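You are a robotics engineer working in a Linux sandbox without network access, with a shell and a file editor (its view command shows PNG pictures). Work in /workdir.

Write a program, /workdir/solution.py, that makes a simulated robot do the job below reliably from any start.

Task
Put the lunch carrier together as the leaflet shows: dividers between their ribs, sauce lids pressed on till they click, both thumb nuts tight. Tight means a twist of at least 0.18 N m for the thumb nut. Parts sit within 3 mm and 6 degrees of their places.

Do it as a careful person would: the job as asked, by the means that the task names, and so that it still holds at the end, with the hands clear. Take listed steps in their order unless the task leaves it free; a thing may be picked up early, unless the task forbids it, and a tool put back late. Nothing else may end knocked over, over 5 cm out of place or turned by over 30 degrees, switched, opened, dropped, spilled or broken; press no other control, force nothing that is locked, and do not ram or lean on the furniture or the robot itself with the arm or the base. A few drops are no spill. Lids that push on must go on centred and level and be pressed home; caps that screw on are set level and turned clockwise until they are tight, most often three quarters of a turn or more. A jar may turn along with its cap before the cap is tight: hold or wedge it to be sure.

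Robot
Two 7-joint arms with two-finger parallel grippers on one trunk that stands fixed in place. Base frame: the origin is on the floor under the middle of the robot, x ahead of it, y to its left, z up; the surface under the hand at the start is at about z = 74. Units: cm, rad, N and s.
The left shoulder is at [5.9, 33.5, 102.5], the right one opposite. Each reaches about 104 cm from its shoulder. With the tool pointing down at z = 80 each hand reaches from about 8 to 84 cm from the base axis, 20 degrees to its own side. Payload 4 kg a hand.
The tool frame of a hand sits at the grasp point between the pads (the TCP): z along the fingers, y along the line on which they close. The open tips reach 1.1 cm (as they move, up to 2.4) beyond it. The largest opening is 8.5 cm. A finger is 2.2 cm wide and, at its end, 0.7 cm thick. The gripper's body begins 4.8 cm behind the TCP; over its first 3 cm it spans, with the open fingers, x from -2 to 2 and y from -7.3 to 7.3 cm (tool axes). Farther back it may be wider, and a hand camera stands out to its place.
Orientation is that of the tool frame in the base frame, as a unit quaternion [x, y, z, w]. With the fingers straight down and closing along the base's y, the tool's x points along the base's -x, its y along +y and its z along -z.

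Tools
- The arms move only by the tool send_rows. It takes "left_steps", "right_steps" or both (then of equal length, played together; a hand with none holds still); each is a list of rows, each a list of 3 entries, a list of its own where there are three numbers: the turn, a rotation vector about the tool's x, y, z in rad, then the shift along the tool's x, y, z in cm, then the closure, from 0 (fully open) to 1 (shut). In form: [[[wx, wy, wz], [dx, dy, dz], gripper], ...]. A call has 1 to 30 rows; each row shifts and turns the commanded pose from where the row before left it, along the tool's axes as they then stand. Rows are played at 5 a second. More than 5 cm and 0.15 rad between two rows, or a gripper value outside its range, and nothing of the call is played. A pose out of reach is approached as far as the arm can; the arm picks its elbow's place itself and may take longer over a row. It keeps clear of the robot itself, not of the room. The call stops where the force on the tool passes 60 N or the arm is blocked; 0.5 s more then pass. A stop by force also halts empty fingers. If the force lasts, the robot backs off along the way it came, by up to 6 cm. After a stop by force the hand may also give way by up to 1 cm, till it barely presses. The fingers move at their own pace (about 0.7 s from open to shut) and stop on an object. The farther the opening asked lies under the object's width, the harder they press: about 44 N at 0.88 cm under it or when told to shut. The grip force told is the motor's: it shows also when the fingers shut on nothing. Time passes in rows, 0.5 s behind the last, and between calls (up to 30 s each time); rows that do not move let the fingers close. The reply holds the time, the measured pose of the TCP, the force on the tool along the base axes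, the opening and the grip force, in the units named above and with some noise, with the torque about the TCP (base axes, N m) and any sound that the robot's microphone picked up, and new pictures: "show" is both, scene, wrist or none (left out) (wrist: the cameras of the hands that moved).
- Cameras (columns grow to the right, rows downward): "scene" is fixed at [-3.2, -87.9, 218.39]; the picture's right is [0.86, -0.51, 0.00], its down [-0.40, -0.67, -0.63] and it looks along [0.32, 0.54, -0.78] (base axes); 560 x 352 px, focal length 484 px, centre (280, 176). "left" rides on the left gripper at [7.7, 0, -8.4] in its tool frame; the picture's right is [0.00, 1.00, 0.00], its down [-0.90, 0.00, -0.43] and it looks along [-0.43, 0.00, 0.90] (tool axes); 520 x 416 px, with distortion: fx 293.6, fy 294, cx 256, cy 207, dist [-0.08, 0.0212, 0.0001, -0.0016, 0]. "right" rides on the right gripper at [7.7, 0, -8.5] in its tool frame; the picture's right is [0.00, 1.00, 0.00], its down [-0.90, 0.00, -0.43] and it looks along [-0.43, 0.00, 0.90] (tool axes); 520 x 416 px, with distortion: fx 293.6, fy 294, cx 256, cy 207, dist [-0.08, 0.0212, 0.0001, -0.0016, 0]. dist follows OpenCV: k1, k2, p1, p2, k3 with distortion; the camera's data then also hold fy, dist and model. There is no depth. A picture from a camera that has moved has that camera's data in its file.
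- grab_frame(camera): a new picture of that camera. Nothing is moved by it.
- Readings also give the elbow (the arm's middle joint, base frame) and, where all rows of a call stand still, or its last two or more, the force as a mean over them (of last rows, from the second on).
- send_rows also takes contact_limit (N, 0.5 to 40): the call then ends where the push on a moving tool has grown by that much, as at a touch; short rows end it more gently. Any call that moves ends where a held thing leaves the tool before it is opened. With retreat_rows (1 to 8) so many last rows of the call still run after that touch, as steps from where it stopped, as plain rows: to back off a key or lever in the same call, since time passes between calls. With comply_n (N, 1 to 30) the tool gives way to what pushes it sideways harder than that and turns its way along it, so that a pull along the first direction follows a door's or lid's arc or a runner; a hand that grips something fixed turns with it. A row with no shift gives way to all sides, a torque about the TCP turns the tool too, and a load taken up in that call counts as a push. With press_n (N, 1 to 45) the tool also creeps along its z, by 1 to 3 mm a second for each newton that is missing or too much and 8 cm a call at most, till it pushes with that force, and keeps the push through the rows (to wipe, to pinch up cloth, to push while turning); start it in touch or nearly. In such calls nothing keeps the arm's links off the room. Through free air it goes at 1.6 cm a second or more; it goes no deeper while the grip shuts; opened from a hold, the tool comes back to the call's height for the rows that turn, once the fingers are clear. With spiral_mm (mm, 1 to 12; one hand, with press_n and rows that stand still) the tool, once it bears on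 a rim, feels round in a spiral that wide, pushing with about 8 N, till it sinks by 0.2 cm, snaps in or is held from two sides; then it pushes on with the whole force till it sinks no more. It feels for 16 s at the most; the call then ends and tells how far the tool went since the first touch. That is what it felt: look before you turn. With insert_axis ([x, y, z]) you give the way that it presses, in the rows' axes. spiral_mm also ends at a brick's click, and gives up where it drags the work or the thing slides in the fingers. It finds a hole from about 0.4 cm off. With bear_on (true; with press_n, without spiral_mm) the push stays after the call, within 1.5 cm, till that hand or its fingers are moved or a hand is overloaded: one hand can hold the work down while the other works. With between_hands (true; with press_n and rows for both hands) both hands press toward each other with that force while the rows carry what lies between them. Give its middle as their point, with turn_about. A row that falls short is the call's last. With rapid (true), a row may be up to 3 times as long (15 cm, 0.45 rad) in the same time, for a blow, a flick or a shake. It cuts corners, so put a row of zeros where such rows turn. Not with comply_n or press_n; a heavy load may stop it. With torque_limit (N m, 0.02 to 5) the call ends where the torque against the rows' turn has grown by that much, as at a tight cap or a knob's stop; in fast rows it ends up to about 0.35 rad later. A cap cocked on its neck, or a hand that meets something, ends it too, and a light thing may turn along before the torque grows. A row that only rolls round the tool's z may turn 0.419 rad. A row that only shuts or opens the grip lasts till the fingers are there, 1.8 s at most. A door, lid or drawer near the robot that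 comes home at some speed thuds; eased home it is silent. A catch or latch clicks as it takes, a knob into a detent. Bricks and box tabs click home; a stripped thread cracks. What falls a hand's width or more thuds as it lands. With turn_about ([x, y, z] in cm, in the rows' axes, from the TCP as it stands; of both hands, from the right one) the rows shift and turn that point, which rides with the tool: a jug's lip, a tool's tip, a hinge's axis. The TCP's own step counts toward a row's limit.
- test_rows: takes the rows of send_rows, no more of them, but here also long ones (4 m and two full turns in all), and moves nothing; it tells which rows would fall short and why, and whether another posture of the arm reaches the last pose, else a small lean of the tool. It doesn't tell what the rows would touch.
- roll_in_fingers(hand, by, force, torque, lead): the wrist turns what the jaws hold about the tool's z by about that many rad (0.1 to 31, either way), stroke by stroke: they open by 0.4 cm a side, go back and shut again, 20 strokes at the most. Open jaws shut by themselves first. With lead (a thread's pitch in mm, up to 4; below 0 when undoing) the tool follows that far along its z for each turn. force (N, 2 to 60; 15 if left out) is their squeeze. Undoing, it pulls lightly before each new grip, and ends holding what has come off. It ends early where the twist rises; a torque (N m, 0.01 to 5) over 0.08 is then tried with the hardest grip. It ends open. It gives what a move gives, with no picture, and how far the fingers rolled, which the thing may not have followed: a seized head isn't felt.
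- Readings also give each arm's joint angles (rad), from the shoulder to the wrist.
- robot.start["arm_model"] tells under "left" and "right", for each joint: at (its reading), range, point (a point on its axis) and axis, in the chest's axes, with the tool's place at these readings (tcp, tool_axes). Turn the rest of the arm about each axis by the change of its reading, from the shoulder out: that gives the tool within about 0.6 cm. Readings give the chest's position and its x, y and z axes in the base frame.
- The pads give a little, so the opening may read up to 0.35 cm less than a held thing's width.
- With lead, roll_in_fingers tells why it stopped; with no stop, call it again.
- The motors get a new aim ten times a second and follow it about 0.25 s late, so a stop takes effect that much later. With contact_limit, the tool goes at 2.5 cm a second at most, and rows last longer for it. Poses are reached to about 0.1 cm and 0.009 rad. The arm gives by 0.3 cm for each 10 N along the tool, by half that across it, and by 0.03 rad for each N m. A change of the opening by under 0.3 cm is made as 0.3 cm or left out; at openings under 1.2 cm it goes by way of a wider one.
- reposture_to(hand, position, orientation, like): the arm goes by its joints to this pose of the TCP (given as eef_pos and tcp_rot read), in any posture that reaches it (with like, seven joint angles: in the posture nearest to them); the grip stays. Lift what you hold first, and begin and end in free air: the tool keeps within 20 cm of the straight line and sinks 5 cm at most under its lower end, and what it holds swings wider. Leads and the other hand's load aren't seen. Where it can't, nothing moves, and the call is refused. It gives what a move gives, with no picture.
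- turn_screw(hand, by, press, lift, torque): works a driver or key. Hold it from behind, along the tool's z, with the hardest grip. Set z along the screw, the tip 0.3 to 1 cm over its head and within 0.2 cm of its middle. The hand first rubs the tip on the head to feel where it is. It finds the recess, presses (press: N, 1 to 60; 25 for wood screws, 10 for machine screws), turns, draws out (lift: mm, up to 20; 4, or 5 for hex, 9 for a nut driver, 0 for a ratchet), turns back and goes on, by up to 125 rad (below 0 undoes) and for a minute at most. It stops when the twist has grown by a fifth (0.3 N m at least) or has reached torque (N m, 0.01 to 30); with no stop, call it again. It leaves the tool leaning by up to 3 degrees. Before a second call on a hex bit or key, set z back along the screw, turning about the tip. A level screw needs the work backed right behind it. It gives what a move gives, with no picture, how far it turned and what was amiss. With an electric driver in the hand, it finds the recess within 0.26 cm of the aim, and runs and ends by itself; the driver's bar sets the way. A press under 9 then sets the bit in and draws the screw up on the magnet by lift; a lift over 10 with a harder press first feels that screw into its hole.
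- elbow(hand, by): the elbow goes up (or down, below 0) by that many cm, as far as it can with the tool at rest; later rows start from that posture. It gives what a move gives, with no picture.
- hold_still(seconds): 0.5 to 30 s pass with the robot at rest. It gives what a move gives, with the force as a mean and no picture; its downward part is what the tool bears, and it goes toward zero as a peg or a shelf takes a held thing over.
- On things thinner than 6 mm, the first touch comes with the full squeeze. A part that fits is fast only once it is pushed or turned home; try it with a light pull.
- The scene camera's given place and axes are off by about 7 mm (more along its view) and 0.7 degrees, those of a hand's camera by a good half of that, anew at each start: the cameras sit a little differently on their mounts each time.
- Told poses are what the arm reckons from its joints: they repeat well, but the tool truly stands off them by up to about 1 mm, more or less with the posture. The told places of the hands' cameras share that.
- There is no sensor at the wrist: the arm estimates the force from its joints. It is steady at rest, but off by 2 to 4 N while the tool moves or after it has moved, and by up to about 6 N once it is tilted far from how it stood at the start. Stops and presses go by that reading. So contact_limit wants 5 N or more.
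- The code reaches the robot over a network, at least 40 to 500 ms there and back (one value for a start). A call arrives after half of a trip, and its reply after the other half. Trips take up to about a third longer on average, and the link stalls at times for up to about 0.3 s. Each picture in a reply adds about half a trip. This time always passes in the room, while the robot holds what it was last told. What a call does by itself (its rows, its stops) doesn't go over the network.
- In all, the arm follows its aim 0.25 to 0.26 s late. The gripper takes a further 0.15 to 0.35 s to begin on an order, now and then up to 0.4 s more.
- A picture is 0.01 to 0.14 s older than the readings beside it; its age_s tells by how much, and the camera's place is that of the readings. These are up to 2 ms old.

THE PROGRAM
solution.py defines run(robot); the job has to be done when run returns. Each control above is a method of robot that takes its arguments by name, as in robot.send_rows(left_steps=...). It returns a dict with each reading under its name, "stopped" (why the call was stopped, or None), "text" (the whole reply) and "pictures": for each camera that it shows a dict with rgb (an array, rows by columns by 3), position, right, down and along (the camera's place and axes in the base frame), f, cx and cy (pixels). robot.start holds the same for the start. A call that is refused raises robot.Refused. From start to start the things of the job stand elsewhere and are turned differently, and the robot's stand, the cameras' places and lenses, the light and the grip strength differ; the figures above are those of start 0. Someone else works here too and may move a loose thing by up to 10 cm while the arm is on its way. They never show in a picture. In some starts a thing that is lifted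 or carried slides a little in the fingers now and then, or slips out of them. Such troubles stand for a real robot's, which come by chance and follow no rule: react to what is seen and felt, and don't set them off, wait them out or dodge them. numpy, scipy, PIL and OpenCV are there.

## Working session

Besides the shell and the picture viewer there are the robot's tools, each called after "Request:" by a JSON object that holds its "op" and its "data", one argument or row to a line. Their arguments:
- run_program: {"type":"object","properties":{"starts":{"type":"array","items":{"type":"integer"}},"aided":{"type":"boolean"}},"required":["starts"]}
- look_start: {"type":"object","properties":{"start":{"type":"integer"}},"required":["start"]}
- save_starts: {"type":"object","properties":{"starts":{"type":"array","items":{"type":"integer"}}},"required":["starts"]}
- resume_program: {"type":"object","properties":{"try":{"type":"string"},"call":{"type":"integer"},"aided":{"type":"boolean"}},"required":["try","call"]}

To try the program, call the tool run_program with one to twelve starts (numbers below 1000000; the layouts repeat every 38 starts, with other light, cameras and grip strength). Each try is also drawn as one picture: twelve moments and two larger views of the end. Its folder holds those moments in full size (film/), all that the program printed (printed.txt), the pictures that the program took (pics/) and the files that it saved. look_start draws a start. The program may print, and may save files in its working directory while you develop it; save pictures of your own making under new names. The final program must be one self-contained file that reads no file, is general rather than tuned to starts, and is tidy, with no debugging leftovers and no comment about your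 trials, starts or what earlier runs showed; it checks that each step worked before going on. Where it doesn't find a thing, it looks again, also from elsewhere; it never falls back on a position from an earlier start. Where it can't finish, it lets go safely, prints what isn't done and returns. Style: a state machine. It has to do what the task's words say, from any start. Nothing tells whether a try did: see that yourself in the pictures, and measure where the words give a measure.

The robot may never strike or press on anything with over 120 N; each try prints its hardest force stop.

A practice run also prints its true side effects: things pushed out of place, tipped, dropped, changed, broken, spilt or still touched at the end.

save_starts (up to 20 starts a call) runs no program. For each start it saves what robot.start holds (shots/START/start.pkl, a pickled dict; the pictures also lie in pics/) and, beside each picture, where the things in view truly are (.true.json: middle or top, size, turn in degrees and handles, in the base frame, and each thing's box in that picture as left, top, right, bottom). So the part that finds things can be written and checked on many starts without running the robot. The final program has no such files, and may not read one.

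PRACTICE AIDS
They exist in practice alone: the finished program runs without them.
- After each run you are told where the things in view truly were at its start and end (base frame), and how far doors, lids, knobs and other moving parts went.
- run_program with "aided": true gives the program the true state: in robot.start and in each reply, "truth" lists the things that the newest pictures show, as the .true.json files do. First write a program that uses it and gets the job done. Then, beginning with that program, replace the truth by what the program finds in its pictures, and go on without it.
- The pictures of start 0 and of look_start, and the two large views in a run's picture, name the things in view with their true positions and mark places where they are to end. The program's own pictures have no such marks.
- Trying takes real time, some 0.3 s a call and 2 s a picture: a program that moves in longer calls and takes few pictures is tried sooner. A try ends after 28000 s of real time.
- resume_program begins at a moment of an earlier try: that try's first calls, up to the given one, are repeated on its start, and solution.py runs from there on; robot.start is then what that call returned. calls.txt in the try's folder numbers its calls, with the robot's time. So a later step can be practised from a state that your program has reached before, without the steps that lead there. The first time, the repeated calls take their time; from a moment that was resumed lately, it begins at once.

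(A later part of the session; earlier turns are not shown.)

```bash
cd /workdir; cat src/a_base.py src/b_shapes.py src/c_edges.py
```

```text
"""Assembles the three-tier lunch carrier with two arms and their hand cameras.

Lengths are in cm, angles in rad and forces in N.  A pose is a 4 x 4 matrix.  A part's own frame
has its origin in the middle of its underside, z up and x along its length.
"""
import itertools
import math

import cv2
import numpy as np
from scipy.spatial.transform import Rotation

DEG = math.pi / 180
UP = np.array([0.0, 0.0, 1.0])
HANDS = ("left", "right")


# ---------------------------------------------------------------- poses

def unit(v):
    v = np.asarray(v, float)
    return v / np.maximum(np.linalg.norm(v, axis=-1, keepdims=True), 1e-9)


def rot(vector):
    return Rotation.from_rotvec(np.asarray(vector, float)).as_matrix()


def rotvec(matrix):
    return Rotation.from_matrix(matrix[:3, :3]).as_rotvec()


def pose(position=(0, 0, 0), matrix=None):
    T = np.eye(4)
    T[:3, 3] = position
    if matrix is not None:
        T[:3, :3] = matrix
    return T


def level(x=0.0, y=0.0, z=0.0, yaw=0.0):
    return pose((x, y, z), rot(UP * yaw))


def inv(T):
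    return pose(-T[:3, :3].T @ T[:3, 3], T[:3, :3].T)


def apply(T, points):
    return np.asarray(points, float) @ T[:3, :3].T + T[:3, 3]


def moved(T, shift=(0, 0, 0), turn=(0, 0, 0)):
    """T shifted, and turned about its own origin, along the axes of its parent frame."""
    return pose(T[:3, 3] + shift, rot(turn) @ T[:3, :3])


def raised(T, height):
    return moved(T, UP * height)


def yaw_of(T):
    return math.atan2(T[1, 0], T[0, 0])


def tilt_of(T):
    return math.acos(np.clip(T[2, 2], -1, 1))


def tipped(T):
    return tilt_of(T) > 50 * DEG


def lifted(T, height):
    """T, moved along its own axis if it stands, and straight up if it lies on its side."""
    return raised(T, height) if tipped(T) else T @ level(z=height)


def wrap(angle, period=2 * math.pi):
    return (angle + period / 2) % period - period / 2


def apart(A, B):
    """Distance between two poses, seen from above."""
    return float(np.linalg.norm(A[:2, 3] - B[:2, 3]))


def heading(angle):
    return np.array([math.cos(angle), math.sin(angle), 0.0])


# ---------------------------------------------------------------- shapes of the parts

class Shape:
    """Sample points along the edges of a part, and the solids that can hide such points.

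    Each sample has a tangent, the normals of the two faces that meet there, a side ("out") and
    whether that side is brighter (+1), darker (-1) or either (0).  A "border" sample counts only
    where one of its faces is turned away.  On round bars the sample lies on the axis and the
    visible edge runs "beside" it.
    """
    FIELDS = ("point", "tangent", "face_a", "face_b", "out", "beside", "bright", "border", "group")

    def __init__(self):
        self.rows, self.solids, self.groups = [], [], []

    def _add(self, name, point, tangent, face_a, face_b, out, beside=0.0, bright=0, border=False):
        if name not in self.groups:
            self.groups.append(name)
        vectors = [np.broadcast_to(np.asarray(v, float), point.shape)
                   for v in (point, tangent, face_a, face_b, out)]
        scalars = [np.full(len(point), v) for v in (float(beside), bright, border or bright > 0, self.groups.index(name))]
        self.rows.append(vectors + scalars)

    @staticmethod
    def _arc(radius, z, x, count, span):
        angle = span[0] + (np.arange(count) + 0.5) * (span[1] - span[0]) / count
        radial = np.stack([np.cos(angle), np.sin(angle), 0 * angle], 1)
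        return radial * radius + (x, 0, z), np.cross(UP, radial), radial

    def circle(self, name, radius, z, count, x=0.0, hole=False, foot=False, bright=0, border=False,
               span=(0, 2 * math.pi)):
        point, tangent, radial = self._arc(radius, z, x, count, span)
        side = -radial if hole else radial
        self._add(name, point, tangent, -UP if foot else UP, side, side, bright=bright, border=border)

    def line(self, name, start, end, count, face_a, face_b, bright=0):
        start, end = np.asarray(start, float), np.asarray(end, float)
        point = start + ((np.arange(count) + 0.5) / count)[:, None] * (end - start)
        self._add(name, point, unit(end - start), face_a, face_b, face_b, bright=bright)

    def bar(self, name, start, end, radius, count, bright=0):
        start, end = np.asarray(start, float), np.asarray(end, float)
        point = start + ((np.arange(count) + 0.5) / count)[:, None] * (end - start)
        for beside in (-radius, radius):
            self._add(name, point, unit(end - start), 0, 0, 0, beside, bright)

    def done(self, skin=None):
        """The skin is a set of points on surfaces that show the part's colour."""
        self.skin = skin
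        for k, field in enumerate(self.FIELDS):
            setattr(self, field, np.concatenate([row[k] for row in self.rows]))
        slim = np.abs(self.beside) < 0.9
        self.balls, self.radii = self.point[slim], np.abs(self.beside[slim])
        self.box = np.array([(self.balls - self.radii[:, None]).min(0) * (1, 1, 0),
                             (self.balls + self.radii[:, None]).max(0)])
        return self

    def lowest(self, turn):
        """How far the shape reaches down from its origin when it has this turn."""
        return float(min((self.balls @ turn[2] - self.radii).min(), 0.0))


def ring(radius, z, count=12):
    return np.array([radius * heading(2 * math.pi * k / count) + UP * z for k in range(count)])


X, Y = np.eye(3)[:2]
ROD_X, ROD_TOP, RODS = 6.6, 19.6, ("first rod", "second rod")
FRAME_FLOOR = 0.45
POT_RIM, POT_TOP, POT_FLOOR, EAR_TOP, RIB_TOP, RING_X = 5.17, 5.5, 0.3, 4.88, 3.3, 2.4
LID_TOP, KNOB_TOP = 1.6, 1.45
DIVIDER_TOP, CUP_TOP, CAP_TOP, NUT_TOP, GRIP_Z = 3.4, 2.6, 1.19, 1.6, 4.0


def pot_shape():
    s = Shape()
    s.circle("rim", 5.31, 5.4, 64, border=True)
    s.circle("rim", 5.05, 5.4, 64, hole=True, border=True)
    s.circle("rim", 5.04, 5.26, 64, hole=True, foot=True, bright=1)
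    for side, turn in ((1, 0.0), (-1, math.pi)):
        s.circle("ear", 1.055, EAR_TOP, 20, side * ROD_X, span=(turn - 2.2, turn + 2.2))
        s.circle("ear", 0.472, EAR_TOP, 16, side * ROD_X, hole=True)
        for y in (-0.78, 0.78):
            s.line("ear", (side * 5.45, y, EAR_TOP), (side * 5.85, y, EAR_TOP), 2, UP, np.sign(y) * Y)
        s.solids.append(("disc", side * ROD_X, 1.0, EAR_TOP - 0.1))
        s.solids.append(("disc", side * 5.6, 0.8, EAR_TOP - 0.1))
    s.bar("wall", (0, 0, 0.6), (0, 0, 4.8), 5.28, 8)
    s.circle("wall", 5.26, 0.0, 48, foot=True)
    s.solids += [("wall", 0.0, 5.15, 0.0, 5.35), ("disc", 0.0, 5.1, 0.1)]
    return s.done(np.vstack([ring(5.3, 2.0, 18), ring(5.3, 3.5, 18)]))


def lid_shape():
    s = Shape()
    s.circle("rim", 5.41, LID_TOP, 56)
    s.circle("rim", 4.69, LID_TOP, 48, hole=True)
    s.circle("knob", 0.98, KNOB_TOP, 24, bright=1)
    s.circle("knob", 0.98, 0.29, 24, foot=True, bright=1)
    s.bar("knob", (0, 0, 0.4), (0, 0, 1.4), 0.98, 4, bright=1)
    s.solids += [("wall", 0.0, 4.7, 0.0, 1.55), ("disc", 0.0, 4.7, 0.05), ("wall", 0.0, 0.8, 0.0, 1.4)]
    return s.done(np.vstack([ring(2.2, 0.3), ring(3.6, 0.3)]))


def bar_shape():
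    s = Shape()
    for side in (-1, 1):
        s.line("plate", (-7.8, side * 1.19, 0.37), (7.8, side * 1.19, 0.37), 26, UP, side * Y)
        s.line("plate", (side * 7.8, -1.19, 0.37), (side * 7.8, 1.19, 0.37), 8, UP, side * X)
        s.circle("hole", 0.49, 0.37, 12, side * ROD_X, hole=True)
        s.bar("leg", (side * 2.8, 0, 0.7), (side * 2.8, 0, 3.0), 0.29, 4)
    s.bar("grip", (-2.05, 0, GRIP_Z), (2.05, 0, GRIP_Z), 0.76, 10, bright=1)
    s.solids += [("box", (-2.0, -0.7, 3.3), (2.0, 0.7, 4.7)), ("box", (-7.7, -1.1, 0.0), (7.7, 1.1, 0.2))]
    return s.done(np.array([(x, y, 0.37) for x in (-5.4, -4.2, -1.0, 1.0, 4.2, 5.4) for y in (-0.6, 0.6)]))


def frame_shape():
    s = Shape()
    for side, turn in ((1, 0.0), (-1, math.pi)):
        x = side * ROD_X
        s.circle("rim", 5.61, FRAME_FLOOR, 26, span=(turn + 0.22, turn + math.pi - 0.22))
        s.line("tab", (side * 7.77, -1, FRAME_FLOOR), (side * 7.77, 1, FRAME_FLOOR), 5, UP, side * X)
        for y in (-1.05, 1.05):
            s.line("tab", (side * 5.7, y, FRAME_FLOOR), (side * 7.77, y, FRAME_FLOOR), 5, UP, np.sign(y) * Y)
        s.bar(RODS[side > 0], (x, 0, 1.0), (x, 0, ROD_TOP - 1.5), 0.385, 22)
        s.bar(RODS[side > 0], (x, 0, ROD_TOP - 1.2), (x, 0, ROD_TOP - 0.2), 0.4, 5)
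        s.circle(RODS[side > 0], 0.31, ROD_TOP, 12, x)
        s.solids += [("wall", x, 0.25, 0.0, ROD_TOP - 0.1)]
    return s.done(ring(3.0, FRAME_FLOOR))


def cup_shape():
    s = Shape()
    s.circle("rim", 1.98, CUP_TOP, 32)
    s.circle("rim", 1.68, CUP_TOP, 32, hole=True)
    s.bar("wall", (0, 0, 0.3), (0, 0, 2.4), 1.98, 6)
    s.circle("wall", 1.98, 0.0, 32, foot=True)
    s.solids += [("wall", 0.0, 1.85, 0.0, 2.55), ("disc", 0.0, 1.85, 0.1)]
    return s.done(np.vstack([ring(1.98, 1.4), ring(1.83, CUP_TOP), ring(1.68, 1.8)]))


def cap_shape():
    s = Shape()
    s.circle("top", 2.01, CAP_TOP, 40)
    s.circle("rim", 2.1, 1.08, 40, border=True)
    s.circle("wall", 2.1, 0.5, 40, foot=True)
    s.solids += [("disc", 0.0, 1.95, 1.0), ("disc", 0.0, 2.0, 0.65)]
    return s.done(np.vstack([ring(1.3, CAP_TOP), ring(2.1, 0.85), ring(1.85, 0.5)]))


def nut_shape():
    s = Shape()
    s.circle("rim", 1.25, 1.54, 32, border=True)
    s.circle("wall", 1.25, 0.54, 32, foot=True, border=True)
    s.bar("wall", (0, 0, 0.55), (0, 0, 1.5), 1.25, 5)
    s.solids += [("disc", 0.0, 1.15, 1.5), ("wall", 0.0, 1.15, 0.55, 1.5)]
    return s.done(np.vstack([ring(0.85, NUT_TOP), ring(1.26, 1.0)]))


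def divider_shape():
    s = Shape()
    for side in (-1, 1):
        y, x = side * 0.145, side * 4.87
        s.line("top", (-4.87, y, DIVIDER_TOP), (4.87, y, DIVIDER_TOP), 20, UP, side * Y)
        s.line("foot", (-4.87, y, 0), (4.87, y, 0), 14, -UP, side * Y)
        s.line("end", (x, -0.145, DIVIDER_TOP), (x, 0.145, DIVIDER_TOP), 2, UP, side * X)
        for face in (-1, 1):
            s.line("end", (x, face * 0.145, 0.1), (x, face * 0.145, DIVIDER_TOP), 7, side * X, face * Y)
    s.solids.append(("box", (-4.8, -0.1, 0.05), (4.8, 0.1, 3.3)))
    return s.done(np.array([(x, y, z) for x in np.arange(-4, 4.1) for y in (-0.145, 0.145) for z in (1.9, 2.8)]))


def open_hand_shape():
    """The edges of the open hand that its own camera sees against the room, in the tool frame."""
    s = Shape()
    for side in (-1, 1):
        y = side * 4.275
        s.line("pad", (-1.1, y, -2.4), (-1.1, y, 0.8), 14, -X, -side * Y, bright=1)
        s.line("pad", (-0.7, y, 1.1), (0.7, y, 1.1), 8, UP, -side * Y, bright=1)
        s.line("tip", (0.9, side * 4.35, 1.1), (0.9, side * 4.8, 1.1), 4, UP, X, bright=1)
        s.line("body", (1.0, side * 0.85, -4.8), (1.0, side * 1.45, -4.8), 8, UP, X, bright=1)
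    return s.done()


SHAPES = dict(pot=pot_shape(), lid=lid_shape(), bar=bar_shape(), frame=frame_shape(), cup=cup_shape(),
              cap=cap_shape(), nut=nut_shape(), divider=divider_shape())
OPEN_HAND = open_hand_shape()


def tip_reach(gap):
    """How far the finger tips stand beyond the TCP at this opening."""
    return math.sqrt(5.67 ** 2 - (gap / 2 - 0.544) ** 2) - 3.19


def finger_boxes(gap):
    """Boxes in the tool frame that enclose the fingers and their links."""
    tip, half = tip_reach(gap), gap / 2
    spans = [(1.2, half - 0.08, half + 1.5, tip - 3.9, tip + 0.1),
             (1.6, half - 0.08, half + 2.9, tip - 5.8, tip - 3.4),
             (2.1, 0.0, max(6.6, half + 3.3), -9.0, tip - 5.2)]
    boxes = [("box", (-x, min(s * y0, s * y1), z0), (x, max(s * y0, s * y1), z1))
             for x, y0, y1, z0, z1 in spans for s in (-1, 1)]
    return boxes + [("box", (-3.2, -4.0, -10.0), (3.2, 4.0, -4.6))]


def hidden(points, eye, solids):
    """Which points one of the solids hides from the eye (all in the solids' frame)."""
    ray = eye - points
    near = 0.12 / np.linalg.norm(ray, axis=1)
    ray = np.where(np.abs(ray) < 1e-9, 1e-9, ray)
    found = np.zeros(len(points), bool)
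    for kind, *size in solids:
        if kind == "box":
            a, b = (size[0] - points) / ray, (size[1] - points) / ray
            enter, leave = np.minimum(a, b).max(1), np.maximum(a, b).min(1)
            found |= (leave > np.maximum(enter, near)) & (enter < 1)
            continue
        flat = points[:, :2] - (size[0], 0)
        if kind == "disc":
            t = (size[2] - points[:, 2]) / ray[:, 2]
            radial = np.linalg.norm(flat + t[:, None] * ray[:, :2], axis=1)
            found |= (t > near) & (t < 1) & (radial < size[1])
        else:
            a, b = (ray[:, :2] ** 2).sum(1), (flat * ray[:, :2]).sum(1)
            square = b * b - a * ((flat ** 2).sum(1) - size[1] ** 2)
            for root in (-1, 1):
                t = (root * np.sqrt(np.maximum(square, 0)) - b) / a
                z = points[:, 2] + t * ray[:, 2]
                found |= (square > 0) & (t > near) & (t < 1) & (z > size[2]) & (z < size[3])
    return found


# ---------------------------------------------------------------- pictures and the edges in them

MOUNT = pose((7.68, 0.0, -8.44), np.array([[0.0, -0.9028, -0.43], [1.0, 0.0, 0.0], [0.0, -0.43, 0.9028]]))


def sample(image, pixel, order=cv2.INTER_LINEAR):
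    """The image's values at a two-dimensional array of pixels."""
    pixel = pixel.astype(np.float32)
    return cv2.remap(image, pixel[..., 0], pixel[..., 1], order, borderMode=cv2.BORDER_REPLICATE)


def doubled(normal):
    """The doubled angle of edge normals as vectors, so that opposite normals count alike."""
    return np.stack([normal[..., 0] ** 2 - normal[..., 1] ** 2, 2 * normal[..., 0] * normal[..., 1]], -1)


def edge_field(lab):
    """For each pixel the doubled edge normal, about 1 long on a clear edge and 0 away from edges."""
    gx, gy = (cv2.Scharr(lab, cv2.CV_32F, *order, scale=1 / 32) for order in ((1, 0), (0, 1)))
    field = np.stack([(gx * gx - gy * gy).sum(2), 2 * (gx * gy).sum(2)], -1)
    power = np.linalg.norm(field, axis=2)
    nearby = cv2.dilate(power, np.ones((3, 3), np.uint8))
    return field * (power / (nearby + 4.0) / (nearby + 1e-6))[..., None]


class Camera:
    """A hand camera's lens, and its true place on the tool as far as that is known."""

    def __init__(self, picture):
        self.lens = {key: picture[key] for key in ("f", "fy", "cx", "cy", "dist")}
        self.size = np.array(picture["rgb"].shape[1::-1])
        self.mount = MOUNT.copy()


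class Viewpoint:
    """A hand camera at one pose and opening of its hand, with a list of what that hand holds."""

    def __init__(self, camera, tool, gap, load=()):
        self.camera, self.tool, self.gap, self.load = camera, tool, gap, load
        self.fingers = finger_boxes(gap)

    @property
    def place(self):
        return self.tool @ self.camera.mount

    def project(self, points):
        """Pixels of points given in the base frame; points behind the camera land far outside."""
        p = self.camera.lens
        local = apply(inv(self.place), points)
        depth = np.maximum(local[..., 2], 1e-3)
        x, y = np.clip(local[..., 0] / depth, -3, 3), np.clip(local[..., 1] / depth, -3, 3)
        k1, k2, p1, p2, _ = p["dist"]
        r2 = x * x + y * y
        bend = 1 + k1 * r2 + k2 * r2 * r2
        u = p["f"] * (x * bend + 2 * p1 * x * y + p2 * (r2 + 2 * x * x)) + p["cx"]
        v = p["fy"] * (y * bend + 2 * p2 * x * y + p1 * (r2 + 2 * y * y)) + p["cy"]
        return np.stack([u, v], -1)

    def shows(self, points, others=()):
        """Which points are inside the picture and behind neither the fingers nor other parts."""
        pixel = self.project(points)
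        seen = ((pixel > 3) & (pixel < self.camera.size - 4)).all(-1)
        seen &= ~hidden(apply(inv(self.tool), points), self.camera.mount[:3, 3], self.fingers)
        for shape, place in [*others, *self.load]:
            back = inv(place)
            seen &= ~hidden(apply(back, points), apply(back, self.place[:3, 3]), shape.solids)
        return seen


class View(Viewpoint):
    """A viewpoint with its picture."""

    def __init__(self, camera, rgb, tool, gap):
        super().__init__(camera, tool, gap)
        self.rgb = rgb
        smooth = cv2.GaussianBlur(rgb.astype(np.float32) / 255, (0, 0), 0.6)
        self.lab = cv2.cvtColor(smooth, cv2.COLOR_RGB2Lab)
        self.fields = {}

    def field(self, blur):
        if blur not in self.fields:
            self.fields[blur] = cv2.GaussianBlur(edge_field(self.lab), (0, 0), blur) * (0.5 + 1.2 * blur)
        return self.fields[blur]


def view_of(camera, picture, tcp, gap):
    """The camera's told axes give the tool's turn more finely than the readings do."""
    axes = np.stack([picture["right"], picture["down"], picture["along"]], 1)
    turn = Rotation.from_matrix(axes @ MOUNT[:3, :3].T).as_matrix()
    return View(camera, picture["rgb"], pose(tcp, turn), gap)


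def outline(shape, eye):
    """The samples' places, outward sides and visibility from the eye, all in the part's frame."""
    sight = shape.point - eye
    across = sight - shape.tangent * (sight * shape.tangent).sum(1, keepdims=True)
    distance = np.maximum(np.linalg.norm(across, axis=1), 1e-6)
    ratio = np.clip(shape.beside / distance, -1, 1)
    side = np.cross(shape.tangent, across) / distance[:, None]
    shift = side * np.sqrt(1 - ratio ** 2)[:, None] - across * (ratio / distance)[:, None]
    point = shape.point + shape.beside[:, None] * shift
    round_bar = shape.beside != 0
    faces_a, faces_b = (sight * shape.face_a).sum(1) < 0, (sight * shape.face_b).sum(1) < 0
    visible = np.where(round_bar, np.abs(ratio) < 0.95, faces_a | faces_b)
    visible &= round_bar | ~shape.border | (faces_a != faces_b)
    out = np.where(round_bar[:, None], shift * np.sign(shape.beside)[:, None],
                   np.where((faces_b & ~faces_a)[:, None], shape.face_a, shape.out))
    return point, out, visible & ~hidden(point, eye, shape.solids)


class Trace:
    """Where the visible edges of a part at pose T should run in one view."""
    STEP = 0.5

    def __init__(self, view, shape, T, others=(), groups=None):
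        point, out, visible = outline(shape, apply(inv(T), view.place[:3, 3]))
        if groups:
            visible &= np.isin(np.array(shape.groups)[shape.group], groups)
        world = apply(T, point)
        visible &= view.shows(world, others)
        pixel = view.project(world + np.vstack([np.zeros(3), 0.01 * np.eye(3)])[:, None])
        flow = np.moveaxis(pixel[1:] - pixel[0], 0, 1) / 0.01
        along = np.einsum("nk,nkd->nd", shape.tangent @ T[:3, :3].T, flow)
        visible &= np.linalg.norm(along, axis=1) > 1.5
        self.view, self.world, self.pixel, self.flow = view, world[visible], pixel[0][visible], flow[visible]
        self.along, self.bright = unit(along[visible]), shape.bright[visible]
        self.group = np.array(shape.groups)[shape.group[visible]]
        normal = self.along[:, ::-1] * (1, -1)
        # Pixels across the edge for each cm that the sample moves along the base axes.
        slope = np.einsum("nkd,nd->nk", self.flow, normal)
        flip = np.where((slope * (out[visible] @ T[:3, :3].T)).sum(1) < 0, -1.0, 1.0)[:, None]
        self.normal, self.slope = normal * flip, slope * flip

    def __len__(self):
        return len(self.pixel)

    def votes(self, shifts, blur):
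        """For each shift of the part, how many samples then lie on an edge of their direction."""
        pixel = self.pixel + np.einsum("sk,nkd->snd", shifts, self.flow)
        agreement = (sample(self.view.field(blur), pixel) * doubled(self.normal)).sum(2)
        return np.clip(agreement, -0.2, 1.0).sum(1)

    def match(self, width):
        """Offset in pixels of the likeliest edge from each sample, and the trust in it."""
        offsets = np.arange(-2.5 * width - 1.5, 2.5 * width + 1.6, self.STEP)
        line = self.pixel[:, None] + offsets[None, :, None] * self.normal[:, None]
        left, middle, right = (sample(self.view.lab, line + k * self.along[:, None], cv2.INTER_CUBIC)
                               for k in (-1, 0, 1))
        mean, offsets = (left + middle + right) / 3, offsets[1:-1]
        change = mean[:, 2:] - mean[:, :-2]
        bright = self.bright[:, None]
        s = np.where(bright != 0, change[..., 0] * bright, np.linalg.norm(change, axis=2))
        s = np.maximum(s - np.linalg.norm(right - left, axis=2)[:, 1:-1] / 4, 0.0)
        peak = np.zeros(s.shape, bool)
        peak[:, 1:-1] = (s[:, 1:-1] >= s[:, :-2]) & (s[:, 1:-1] > s[:, 2:])
        merit = peak * s / (s + 6) * np.exp(-0.5 * (offsets / width) ** 2)
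        best, row = np.clip(merit.argmax(1), 1, s.shape[1] - 2), np.arange(len(s))
        a, b, c = s[row, best - 1], s[row, best], s[row, best + 1]
        offset = offsets[best] + self.STEP * np.clip(0.5 * (a - c) / np.minimum(a - 2 * b + c, -1e-6), -1, 1)
        return offset, peak[row, best] * b * b / (b * b + 9) / (1 + (offset / (0.9 * width)) ** 2) ** 2

    def motion(self, centre):
        """Pixels across the edges for a shift of the part, and for a turn about the centre."""
        return np.hstack([self.slope, np.cross(self.world - centre, self.slope)])
```

```bash
cd /workdir; cat src/d_fit.py src/e_find.py
```

```text
# ---------------------------------------------------------------- fitting shapes to pictures

PIXEL_NOISE = 1.5
FOUND, CLEAR, SEEN, FAINT = 0.42, 0.38, 0.3, 0.19


def traces(views, shape, T, others=(), groups=None):
    found = (Trace(view, shape, T, others, groups) for view in views)
    return [trace for trace in found if len(trace) >= 4]


def grid(reach, step):
    """All shifts within the given reach along x, y and z."""
    axes = [step * np.arange(-round(r / step), round(r / step) + 1) for r in reach]
    return np.stack(np.meshgrid(*axes), -1).reshape(-1, 3)


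def search(views, shape, starts, shifts, blur, others=(), groups=None):
    """The pose whose edges agree best with the views, among all shifts of the starting poses."""
    best, best_score = starts[0], -np.inf
    for T in starts:
        seen = traces(views, shape, T, others, groups)
        if seen:
            score = sum(trace.votes(shifts, blur) for trace in seen) / (sum(map(len, seen)) + 20)
            if score.max() > best_score:
                best, best_score = moved(T, shifts[score.argmax()]), score.max()
    return best


class Fit:
    """A part's pose refined on the views' edges.

    The spread tells how far the pose may be from the prior: sideways, in height, tilt and yaw.
    The support is the share of the visible samples that then lie on an edge.
    """

    def __init__(self, views, shape, T, spread, others=(), groups=None, prior=None, widths=(3, 2, 1.5, 1, 1)):
        prior = T if prior is None else prior
        stiffness = np.array(spread, float)[[0, 0, 1, 2, 2, 3]] ** -2
        for width in np.repeat(widths, 2):
            error = np.hstack([prior[:3, 3] - T[:3, 3], rotvec(prior @ inv(T))])
            normal, pull = np.diag(stiffness), stiffness * error
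            trust, names = [np.zeros(0)], [np.zeros(0, str)]
            for trace in traces(views, shape, T, others, groups):
                offset, weight = trace.match(width)
                J = trace.motion(T[:3, 3]) / PIXEL_NOISE
                normal += J.T @ (J * weight[:, None])
                pull += J.T @ (weight * offset) / PIXEL_NOISE
                trust.append(weight)
                names.append(trace.group)
            step = np.linalg.solve(normal, pull)
            T = moved(T, step[:3], step[3:])
        self.T, self.trust, self.names = T, np.concatenate(trust), np.concatenate(names)
        self.doubt = np.sqrt(np.diag(np.linalg.inv(normal)))

    def support(self, *groups):
        trust = self.trust[np.isin(self.names, groups)] if groups else self.trust
        return float(trust.sum() / (len(trust) + 4))

    def lacks(self, group):
        """True if these edges should be in plain view, and are not there."""
        return (self.names == group).sum() > 15 and self.support(group) < 0.15


def slid(held, x, z, pitch):
    """A part's pose in the hand after a slide and a turn between the pads."""
    return level(x, 0, z + 1.5) @ pose(matrix=rot(Y * pitch)) @ level(z=-1.5) @ held


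def find_held(view, kind, held, others):
    """A held part's pose in the hand, or None if the picture doesn't bear out any."""
    shape, spread = SHAPES[kind], (0.15, 0.1, 0.03, 0.03)
    fit = Fit([view], shape, view.tool @ held, spread, others)
    axis = level(*held[:2, 3]) if kind == "pot" else level()
    rolls = np.arange(-24, 24.1, 1.5) if kind in ("pot", "frame") else [0]
    starts = [view.tool @ slid(axis @ level(yaw=roll * DEG) @ inv(axis) @ held, 0, 0, pitch * DEG)
              for pitch in (-8, -4, 0, 4, 8) for roll in rolls]
    shifts = grid((0.2 if kind in ("pot", "cup") else 1.2, 0.1, 1.4), 0.1) @ view.tool[:3, :3].T
    other = Fit([view], shape, search([view], shape, starts, shifts, 2.0, others), (0.3, 0.3, 0.05, 0.05), others)
    log("     sup", fit.support(), other.support(), len(fit.trust), len(other.trust))  #dbg
    if other.support() > max(fit.support() + 0.17, CLEAR):
        fit = other
    show([view], shape, fit.T, others)  #dbg
    if fit.support() > CLEAR:
        return inv(view.tool) @ fit.T
    return held if len(fit.trust) < 15 or fit.support() > FAINT else None


def green_streak(view, column):
    """The rows at which a thin upright green streak near this column begins and ends, and how
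    sharply its colour changes at each row.  None if there is no such streak."""
    red, green, blue = cv2.blur(view.rgb[:, column - 20:column + 21].astype(np.float32), (3, 1)).T
    greenness = (green - (red + blue) / 2) / (red + green + blue + 40)
    ridge = greenness[8:-8] - np.maximum(greenness[:-16], greenness[16:])
    middle = np.maximum(ridge[1:-1], 0).sum(1).argmax()
    rows = np.flatnonzero(cv2.erode(np.uint8(ridge[middle:middle + 3].max(0) > 0.06), np.ones((9, 1))))
    if len(rows) < 15:
        return None
    colour = view.lab[:, column - 12 + middle:column - 9 + middle].mean(1)
    change = np.linalg.norm(np.gradient(colour, axis=0), axis=1)
    near = np.clip(np.array([[rows[0] - 4], [rows[-1] + 4]]) + np.arange(-3, 4), 0, len(change) - 1)
    ends = np.average(near, axis=1, weights=change[near] ** 3 + 1e-9)
    return ends, change * np.isin(np.arange(len(change)), rows)


def find_held_divider(view, held, others):
    """The same for a divider, which the camera sees edge on.

    Its corners show as the two ends of a green streak and as a change of shade along it.
    """
    corners = np.array([(x * (4.87 - 0.13 * (z == 0)), 0, z) for x in (-1, 1) for z in (0, DIVIDER_TOP)])
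    columns, rows = view.project(apply(view.tool @ held, corners)).T
    streak = green_streak(view, round(columns.mean()))
    if streak is None:
        return None
    ends, shade = streak[0], np.minimum(cv2.dilate(streak[1], np.ones((3, 1))).ravel() / 2.5, 1.0)
    tip = apply(view.tool @ held, corners[rows.argmin()] + np.outer((-0.5, 0, 0.5), Y))
    whole, errors = view.shows(tip, others).all(), np.abs(ends - (rows.min(), rows.max()))
    log("     ends", ends - (rows.min(), rows.max()), whole)  #dbg
    if errors[1] < 5.5 and not whole or errors.max() < 3.5:
        return held
    shifts, best = grid((1.6, 0, 1.6), 0.04), (14.0, None)
    for pitch in np.arange(-25, 25.1) * DEG:
        points = apply(slid(held, 0, 0, pitch), corners)
        seen = view.project(apply(view.tool, points + shifts[:, None]))[..., 1]
        inner = seen[:, np.linalg.norm(points - view.camera.mount[:3, 3], axis=1).argmin()]
        cost = ((np.stack([seen.min(1), seen.max(1)], 1) - ends) ** 2).sum(1) + shifts ** 2 @ (8, 0, 2) \
            + abs(pitch) / (4 * DEG) - 4 * np.interp(inner, np.arange(len(shade)), shade)
        if cost.min() < best[0]:
            best = cost.min(), slid(held, *shifts[cost.argmin(), ::2], pitch)
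    return best[1] if whole else None


def finger_view(views):
    """A view in the tool frame in which the dark open fingers stand out against a bright blur."""
    merged = View(views[0].camera, np.percentile([view.rgb for view in views], 85, axis=0), np.eye(4), views[0].gap)
    merged.fingers = []
    return merged


def calibrate_on_fingers(fingers):
    """Shifts the camera on its tool to where it sees its own fingers.  Returns the support."""
    for reach, step, blur in ((1.5, 0.15, 3.0), (0.4, 0.05, 1.5)):
        T = search([fingers], OPEN_HAND, [np.eye(4)], grid((reach, reach, 1.4 * reach), step), blur)
        fingers.camera.mount = inv(T) @ fingers.camera.mount
    fit = Fit([fingers], OPEN_HAND, np.eye(4), (1, 1, 1e-5, 1e-5))
    fingers.camera.mount = inv(fit.T) @ fingers.camera.mount
    return fit.support()


def calibrate_on_parts(fingers, views, items):
    """Adjusts the camera's mount together with the poses of the (shape, pose) items it has seen."""
    camera, poses = fingers.camera, [T for _, T in items]
    stiffness = np.array([1.0] * 3 + [0.02 ** -2] * 3 + [1, 1, 1, 100, 100, 100] * len(items))
    for width in (3, 3, 2, 2, 1.5, 1.5, 1.2, 1.2):
        normal, pull = np.diag(stiffness), np.zeros(len(stiffness))
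        seen = [(Trace(fingers, OPEN_HAND, np.eye(4)), None, 4.0)]
        for k, (shape, _) in enumerate(items):
            others = [(other, T) for j, ((other, _), T) in enumerate(zip(items, poses))
                      if j != k and apart(T, poses[k]) < 18]
            seen += [(trace, k, 1.0) for trace in traces(views, shape, poses[k], others)]
        for trace, k, share in seen:
            offset, weight = trace.match(width)
            J = np.zeros((len(trace), len(stiffness)))
            J[:, :6] = -trace.motion(trace.view.place[:3, 3]) @ np.kron(np.eye(2), trace.view.tool[:3, :3])
            if k is not None:
                J[:, 6 * k + 6:6 * k + 12] = trace.motion(poses[k][:3, 3])
            normal += J.T @ (J * (share * weight)[:, None])
            pull += J.T @ (share * weight * offset)
        step = np.linalg.solve(normal, pull).reshape(-1, 2, 3)
        camera.mount = moved(camera.mount, *step[0])
        poses = [moved(T, *change) for T, change in zip(poses, step[1:])]


# ---------------------------------------------------------------- finding parts

class Stack:
    """The edges of several views, carried onto level planes in a box of space and averaged there.

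    An edge that truly lies in one of the planes lands on the same spot from all views.
    """
    CELL, LAYER = 0.25, 0.4

    def __init__(self, views, low, high):
        self.low = np.array(low, float)
        size = np.ceil(np.subtract(high, low)[:2]).astype(int)
        heights = np.arange(low[2], high[2] + self.LAYER, self.LAYER)
        x, y = np.meshgrid(*(start + 0.375 + np.arange(count) for start, count in zip(low, size)), indexing="ij")
        self.field = np.zeros((len(heights), *(4 * size), 2), np.float32)
        for layer, z in zip(self.field, heights):
            points, count = np.stack([x, y, 0 * x + z], -1), 0.5
            for view in views:
                seen = view.shows(points.reshape(-1, 3)).reshape(x.shape)
                if seen.any():
                    pixel = view.project(points)
                    flow = [unit(view.project(points + 0.01 * axis) - pixel) for axis in (X, Y)]
                    seen, pixel, along_x, along_y = (cv2.resize(a.astype(np.float32), None, fx=4, fy=4)
                                                     for a in (seen, pixel, *flow))
                    layer += self.carried(sample(view.field(1.5), pixel), along_x, along_y) * seen[..., None]
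                    count = count + seen[..., None]
            layer /= count

    @staticmethod
    def carried(field, along_x, along_y):
        """Doubled edge normals of the picture as doubled normals in the plane."""
        power, angle = cv2.cartToPolar(field[..., 0], field[..., 1])
        cos, sin = np.cos(angle / 2), np.sin(angle / 2)
        x, y = (along[..., 0] * cos + along[..., 1] * sin for along in (along_x, along_y))
        return np.stack([x * x - y * y, 2 * x * y], -1) * (np.minimum(power, 1) / (x * x + y * y + 1e-6))[..., None]

    def peaks(self, shape, turns, floors, count):
        """The likeliest poses of a shape that has one of the turns and rests on one of the floors."""
        margin, (layers, rows, columns, _) = 40, self.field.shape
        padded = np.pad(np.moveaxis(self.field, 3, 0), ((0, 0), (0, 0), (margin, margin), (margin, margin)))
        best, choice, poses = np.full((rows, columns), -1, np.float32), np.zeros((rows, columns), int), []
        for turn in turns:
            point, _, visible = outline(shape, turn.T @ UP * 200)
            point, tangent = point @ turn.T, shape.tangent @ turn.T
            usable = np.flatnonzero(visible & (np.abs(tangent[:, 2]) < 0.75) & (np.linalg.norm(point, axis=1) < 9.5))
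            usable = usable[::len(usable) // 70 + 1]
            normals = -doubled(unit(tangent[usable, :2])).astype(np.float32)
            for floor in floors:
                T = pose(UP * (floor - shape.lowest(turn)), turn)
                cells = np.rint((point[usable] + UP * (T[2, 3] - self.low[2])) / (self.CELL, self.CELL, self.LAYER))
                score = np.zeros((rows, columns), np.float32)
                for (i, j, k), (a, b) in zip(cells.astype(int) + (margin, margin, 0), normals):
                    window = padded[:, min(max(k, 0), layers - 1), i:i + rows, j:j + columns]
                    score += a * window[0] + b * window[1]
                score /= len(usable) + 4
                choice[score > best] = len(poses)
                best = np.maximum(best, score)
                poses.append(T)
        tops = np.argwhere(best == cv2.dilate(best, np.ones((11, 11), np.uint8)))
        tops = sorted(tops, key=lambda cell: -best[tuple(cell)])[:count]
        self.scores = [best[tuple(cell)] for cell in tops]  #dbg
        return [moved(poses[choice[i, j]], (self.low[0] + i * self.CELL, self.low[1] + j * self.CELL, 0)) for i, j in tops]


def colour_of(views, shape, T, others=()):
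    """The Lab colour of the skin where the views meet it most squarely, clear of reflections."""
    points, outward = apply(T, shape.skin), unit(shape.skin - shape.box.mean(0)) @ T[:3, :3].T
    colours, facing = [np.array([[50.0, 0.0, 0.0]])], [[-1.0]]
    for view in views:
        seen = view.shows(points, [(shape, T), *others])
        colours.append(sample(view.lab, view.project(points)[None])[0][seen])
        facing.append((unit(view.place[:3, 3] - points) * outward).sum(1)[seen])
    facing = np.hstack(facing)
    return np.median(np.vstack(colours)[facing >= np.percentile(facing, 70)], axis=0)


def hue(colour):
    return math.atan2(colour[2], colour[1]) / DEG


def colour_suits(kind, colour):
    chroma = math.hypot(*colour[1:])
    if kind == "divider":
        return chroma > 20 and 94 < hue(colour) < 160
    if kind in ("cup", "cap"):
        return chroma > 30 and 30 < hue(colour) < 98
    return kind != "nut" or (colour[0] < 40 and chroma < 14)


def polish(views, shape, T, others):
    """A fit from a rough pose."""
    near = [view for view in views if view.shows(apply(T, shape.skin)).any()]
    starts = [moved(T, turn=UP * angle * DEG) for angle in (-3, 0, 3)]
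    T = search(near, shape, starts, grid((0.4, 0.4, 0.6), 0.2), 1.5, others)
    return Fit(near, shape, T, (1, 1, 0.15, 0.1), others, widths=(4, 3, 2, 1.5, 1.2))


ROUND = ("lid", "cup", "cap", "nut")


def spins(kind, step):
    """The turns about its own axis that a part of this kind can be told apart by."""
    return [np.eye(3)] if kind in ROUND else [rot(UP * angle * DEG) for angle in np.arange(0, 180, step)]


def attitudes(kind):
    """All the ways a fallen part may lie."""
    if kind in ("divider", "bar"):
        return [spin @ rot(Y * pitch * DEG) @ rot(X * roll * DEG) for spin in spins(kind, 5)
                for pitch in (-20, -8, 0, 8, 20) for roll in (-90, -65, -35, 0, 35, 65, 90)]
    leans = [(lean * DEG, math.ceil(1 + 24 * math.sin(lean * DEG))) for lean in range(0, 181, 15)]
    return [rot(heading(2 * math.pi * k / count) * lean) for lean, count in leans for k in range(count)]


# ---------------------------------------------------------------- what is known of the table

STOCK = dict(frame=1, pot=3, lid=3, bar=1, divider=2, cup=2, cap=2, nut=2)
TABLE, BOARD = 74.0, 0.8
AREA = np.array([(36.0, -52.0, TABLE), (92.0, 78.0, TABLE + 7)])


class Part:
    def __init__(self, kind, T, tint=None):
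        self.kind, self.shape, self.T, self.tint = kind, SHAPES[kind], T, tint
        self.colour, self.built, self.lost, self.fallen = None, False, False, False

    @property
    def middle(self):
        return apply(self.T, self.shape.box.mean(0))

    @property
    def bottom(self):
        return self.T[2, 3] + self.shape.lowest(self.T[:3, :3])

    def __str__(self):
        return f"{self.colour} {self.kind}" if self.colour else self.kind


class Scene:
    """The parts with their poses, and where the table is flat."""

    def __init__(self):
        self.parts, self.rough, self.hull, self.back = [], None, None, AREA[1, 0]

    def of(self, kind):
        return [part for part in self.parts if part.kind == kind]

    def near(self, T, *without):
        return [(p.shape, p.T) for p in self.parts if p not in without and not p.lost and apart(p.T, T) < 22]

    def obstacles(self, *without):
        return Obstacles([(p.shape, p.T) for p in self.parts if p not in without], self.back)

    def candidates(self, views, poses, kind, count, *without):
        """New parts of this kind at some of the rough poses, with their support, the best first."""
        found, known = [], [p for p in self.parts if p not in without and not p.lost]
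        for T in poses:
            part, others = Part(kind, T), self.near(T, *without)
            if len(found) < count and not any(self.same_place(part, other) for other in known) \
                    and colour_suits(kind, colour_of(views, part.shape, T, others)):
                if kind == "pot" and tilt_of(T) > 0:
                    starts = [T @ pose(matrix=spin) for spin in spins(kind, 4)]
                    T = search(views, part.shape, starts, grid((0.3, 0.3, 0.3), 0.3), 2.0, others, ["ear"])
                fit = polish(views, part.shape, T, others)
                found.append((fit.support(), Part(kind, fit.T, colour_of(views, part.shape, fit.T, others))))
        found.sort(key=lambda entry: -entry[0])
        log("    candidates", kind, [f"{s:.2f} {desc(p.T)}" for s, p in found[:4]])  #dbg
        return [(support, part) for support, part in found if colour_suits(kind, part.tint)
                and not any(self.same_place(part, other) for other in known)]

    @staticmethod
    def same_place(part, other):
        if other.kind in ("pot", "frame") and part.kind in ("divider", "cup", "cap", "nut"):
            return False
        offset = part.middle - other.middle
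        return math.hypot(*offset[:2]) < 1.6 and abs(offset[2]) < (1.2 if other.built else 3)

    def take_stock(self, views, kinds, least):
        """Finds the parts of these kinds anew, all over the table."""
        self.parts, stack = [], Stack(views, *AREA)
        for kind in kinds:
            poses = stack.peaks(SHAPES[kind], spins(kind, 4), (TABLE, TABLE + BOARD), 40)
            for support, part in self.candidates(views, poses, kind, STOCK[kind] + 2):
                if support > least and len(self.of(kind)) < STOCK[kind] \
                        and not any(self.same_place(part, other) for other in self.parts):
                    self.parts.append(part)
        power = np.linalg.norm(stack.field[:3], axis=3).max(0)
        self.rough = (power > 0.38).astype(np.uint8)

    def missing(self):
        return [kind for kind, count in STOCK.items() if len(self.of(kind)) < count]

    def settle_stock(self):
        """Names the parts by their colours, and takes the ground among them for the work."""
        *pale, red = sorted(self.of("pot"), key=lambda part: part.tint[1])
        blue, white = sorted(pale, key=lambda part: part.tint[0] + part.tint[2])
        blue.colour, white.colour, red.colour = "blue", "white", "red"
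        for kind in ("cup", "cap"):
            orange, yellow = sorted(self.of(kind), key=lambda part: hue(part.tint))
            orange.colour, yellow.colour = "orange", "yellow"
        self.hull = cv2.convexHull(np.float32([part.T[:2, 3] for part in self.parts]))
        self.back = max(apply(part.T, part.shape.balls)[:, 0].max() for part in self.parts) + 2
        for part in self.parts:
            if part.kind in ROUND or part.kind == "frame":
                own = cv2.convexHull(self.cells(apply(part.T, part.shape.balls))[::-1].T.astype(np.int32))
                cv2.fillConvexPoly(self.rough, own, 0)
                cv2.polylines(self.rough, [own], True, 0, round(2.0 / Stack.CELL))
        _, labels, stats, _ = cv2.connectedComponentsWithStats(self.rough)
        self.rough[np.hypot(stats[:, 2], stats[:, 3])[labels] * Stack.CELL < 7] = 0

    @staticmethod
    def cells(points):
        return np.rint((points - AREA[0])[..., :2] / Stack.CELL).astype(int).T

    def flat_spots(self, shape, yaws):
        """Poses at which the shape would stand on flat ground, each with its room from any step."""
        room = cv2.distanceTransform(1 - self.rough, cv2.DIST_L2, 5) * Stack.CELL
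        foot = shape.balls[shape.balls[:, 2] < 1.7]
        for x, y in itertools.product(*(np.arange(low + 9, high - 9) for low, high in AREA.T[:2])):
            centre = room[tuple(self.cells(np.array([x, y, 0])))]
            if centre > shape.box[1, 1] and cv2.pointPolygonTest(self.hull, (x, y), True) > -1:
                for T in (level(x, y, TABLE, yaw) for yaw in yaws):
                    if room[tuple(self.cells(apply(T, foot)))].min() > 0.5:
                        yield T, centre

    def refit(self, part, views, reach, spread, *without):
        """Fits a part near where it is thought to be, and moves it there if the pictures bear that out."""
        others = self.near(part.T, part, *without)
        angles = [0] if part.kind in ROUND else np.arange(-3, 3.1, 1.5) * reach * DEG
        starts = [moved(part.T, turn=UP * angle) for angle in angles]
        T = search(views, part.shape, starts, grid((reach, reach, 0), reach / 8), 1.5, others)
        fit = Fit(views, part.shape, T, spread, others, prior=part.T)
        log("  refit", part, desc(fit.T), "moved", (fit.T - part.T)[:3, 3], "sup", fit.support(), len(fit.trust), fit.doubt[:3])  #dbg
        show(views, part.shape, fit.T, others)  #dbg
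        if fit.support() > SEEN:
            part.T, part.lost = fit.T, False
        return fit

    def carry_along(self, before, after, *without):
        """Moves all that is built as one of its parts has moved on the table."""
        change = level(*after[:2, 3], 0, yaw_of(after)) @ inv(level(*before[:2, 3], 0, yaw_of(before)))
        for part in self.parts:
            if part.built and part not in without:
                part.T = change @ part.T

    def review(self, views, *without):
        """Notes which of the loose parts in view are no longer at their places, and looks for them."""
        gone = []
        for part in self.parts:
            if not (part.built or part in without):
                others = self.near(part.T, part, *without)
                skin = apply(part.T, part.shape.skin)
                clear = [view for view in views if view.shows(skin, others).mean() > 0.85]
                if clear and Fit(clear, part.shape, part.T, (0.3, 0.3, 0.03, 0.03), others).support() < SEEN:
                    gone.append(part)
        for part in gone:
            log("  gone", part, desc(part.T))  #dbg
            part.lost = True
        for part in gone:
            self.locate(part, views, 14, False, *without)

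    def locate(self, part, views, reach, fallen, *without):
        """Searches for a loose part round where it last was.  True if it is found."""
        low, high = part.T[:3, 3] - reach - 6, part.T[:3, 3] + reach + 6
        stack = Stack(views, (*low[:2], TABLE), (*high[:2], TABLE + (26 if fallen else 7)))
        poses = stack.peaks(part.shape, spins(part.kind, 4), (TABLE, TABLE + BOARD), 12)
        found = self.candidates(views, poses, part.kind, 3, part, *without)
        if fallen:
            top = max((p for p in self.parts if p.built and p.kind in ("pot", "lid")), key=lambda p: p.T[2, 3], default=None)
            floors = {TABLE, TABLE + BOARD, *(top.T[2, 3] + np.array([POT_FLOOR, top.shape.box[1, 2]]) if top else ())}
            poses = stack.peaks(part.shape, attitudes(part.kind), sorted(floors), 12)
            found += self.candidates(views, poses, part.kind, 5, part, *without)
        for support, new in sorted(found, key=lambda entry: 0.12 * (tilt_of(entry[1].T) > 30 * DEG) - entry[0]):
            alike = min(self.of(part.kind), key=lambda p: np.linalg.norm((p.tint - new.tint) * (0.3, 1, 1)))
            if support > FOUND and (alike is part or not part.colour):
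                part.T, part.lost = new.T, False
                log("  located", part, desc(part.T), support)  #dbg
                show(views, part.shape, part.T, self.near(part.T, part, *without))  #dbg
                return True
        return False

    def locate_carrier(self, views, *without):
        """Searches for the carrier by its topmost large part, then for its rods.  True if it is found."""
        frame = self.of("frame")[0]
        top = max((p for p in self.parts if p.built and p.shape.box[1, 0] > 5), key=lambda p: p.T[2, 3])
        stack = Stack(views, top.T[:3, 3] - (20, 20, 0), top.T[:3, 3] + (20, 20, 6))
        fits = [polish(views, top.shape, T, []) for T in stack.peaks(top.shape, spins(top.kind, 4), [top.T[2, 3]], 3)]
        fits = [fit for fit in fits if fit.support() > CLEAR and abs(fit.T[2, 3] - top.T[2, 3]) < 0.4]
        if not fits:
            return False
        found = max(fits, key=Fit.support).T
        turn = 0.0 if top.kind in ROUND else wrap(yaw_of(found) - yaw_of(top.T), math.pi)
        self.carry_along(top.T, level(*found[:3, 3], yaw_of(top.T) + turn))
        if top.kind != "bar":
            starts = [moved(frame.T, turn=UP * angle * DEG) for angle in np.arange(-90, 90, 1.5)]
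            others = [(p.shape, p.T) for p in self.parts if p.built and p is not frame]
            self.carry_along(frame.T, search(views, frame.shape, starts, grid((0.2, 0.2, 0), 0.1), 1.5, others))
        log("  carrier", desc(frame.T))  #dbg
        return True
```

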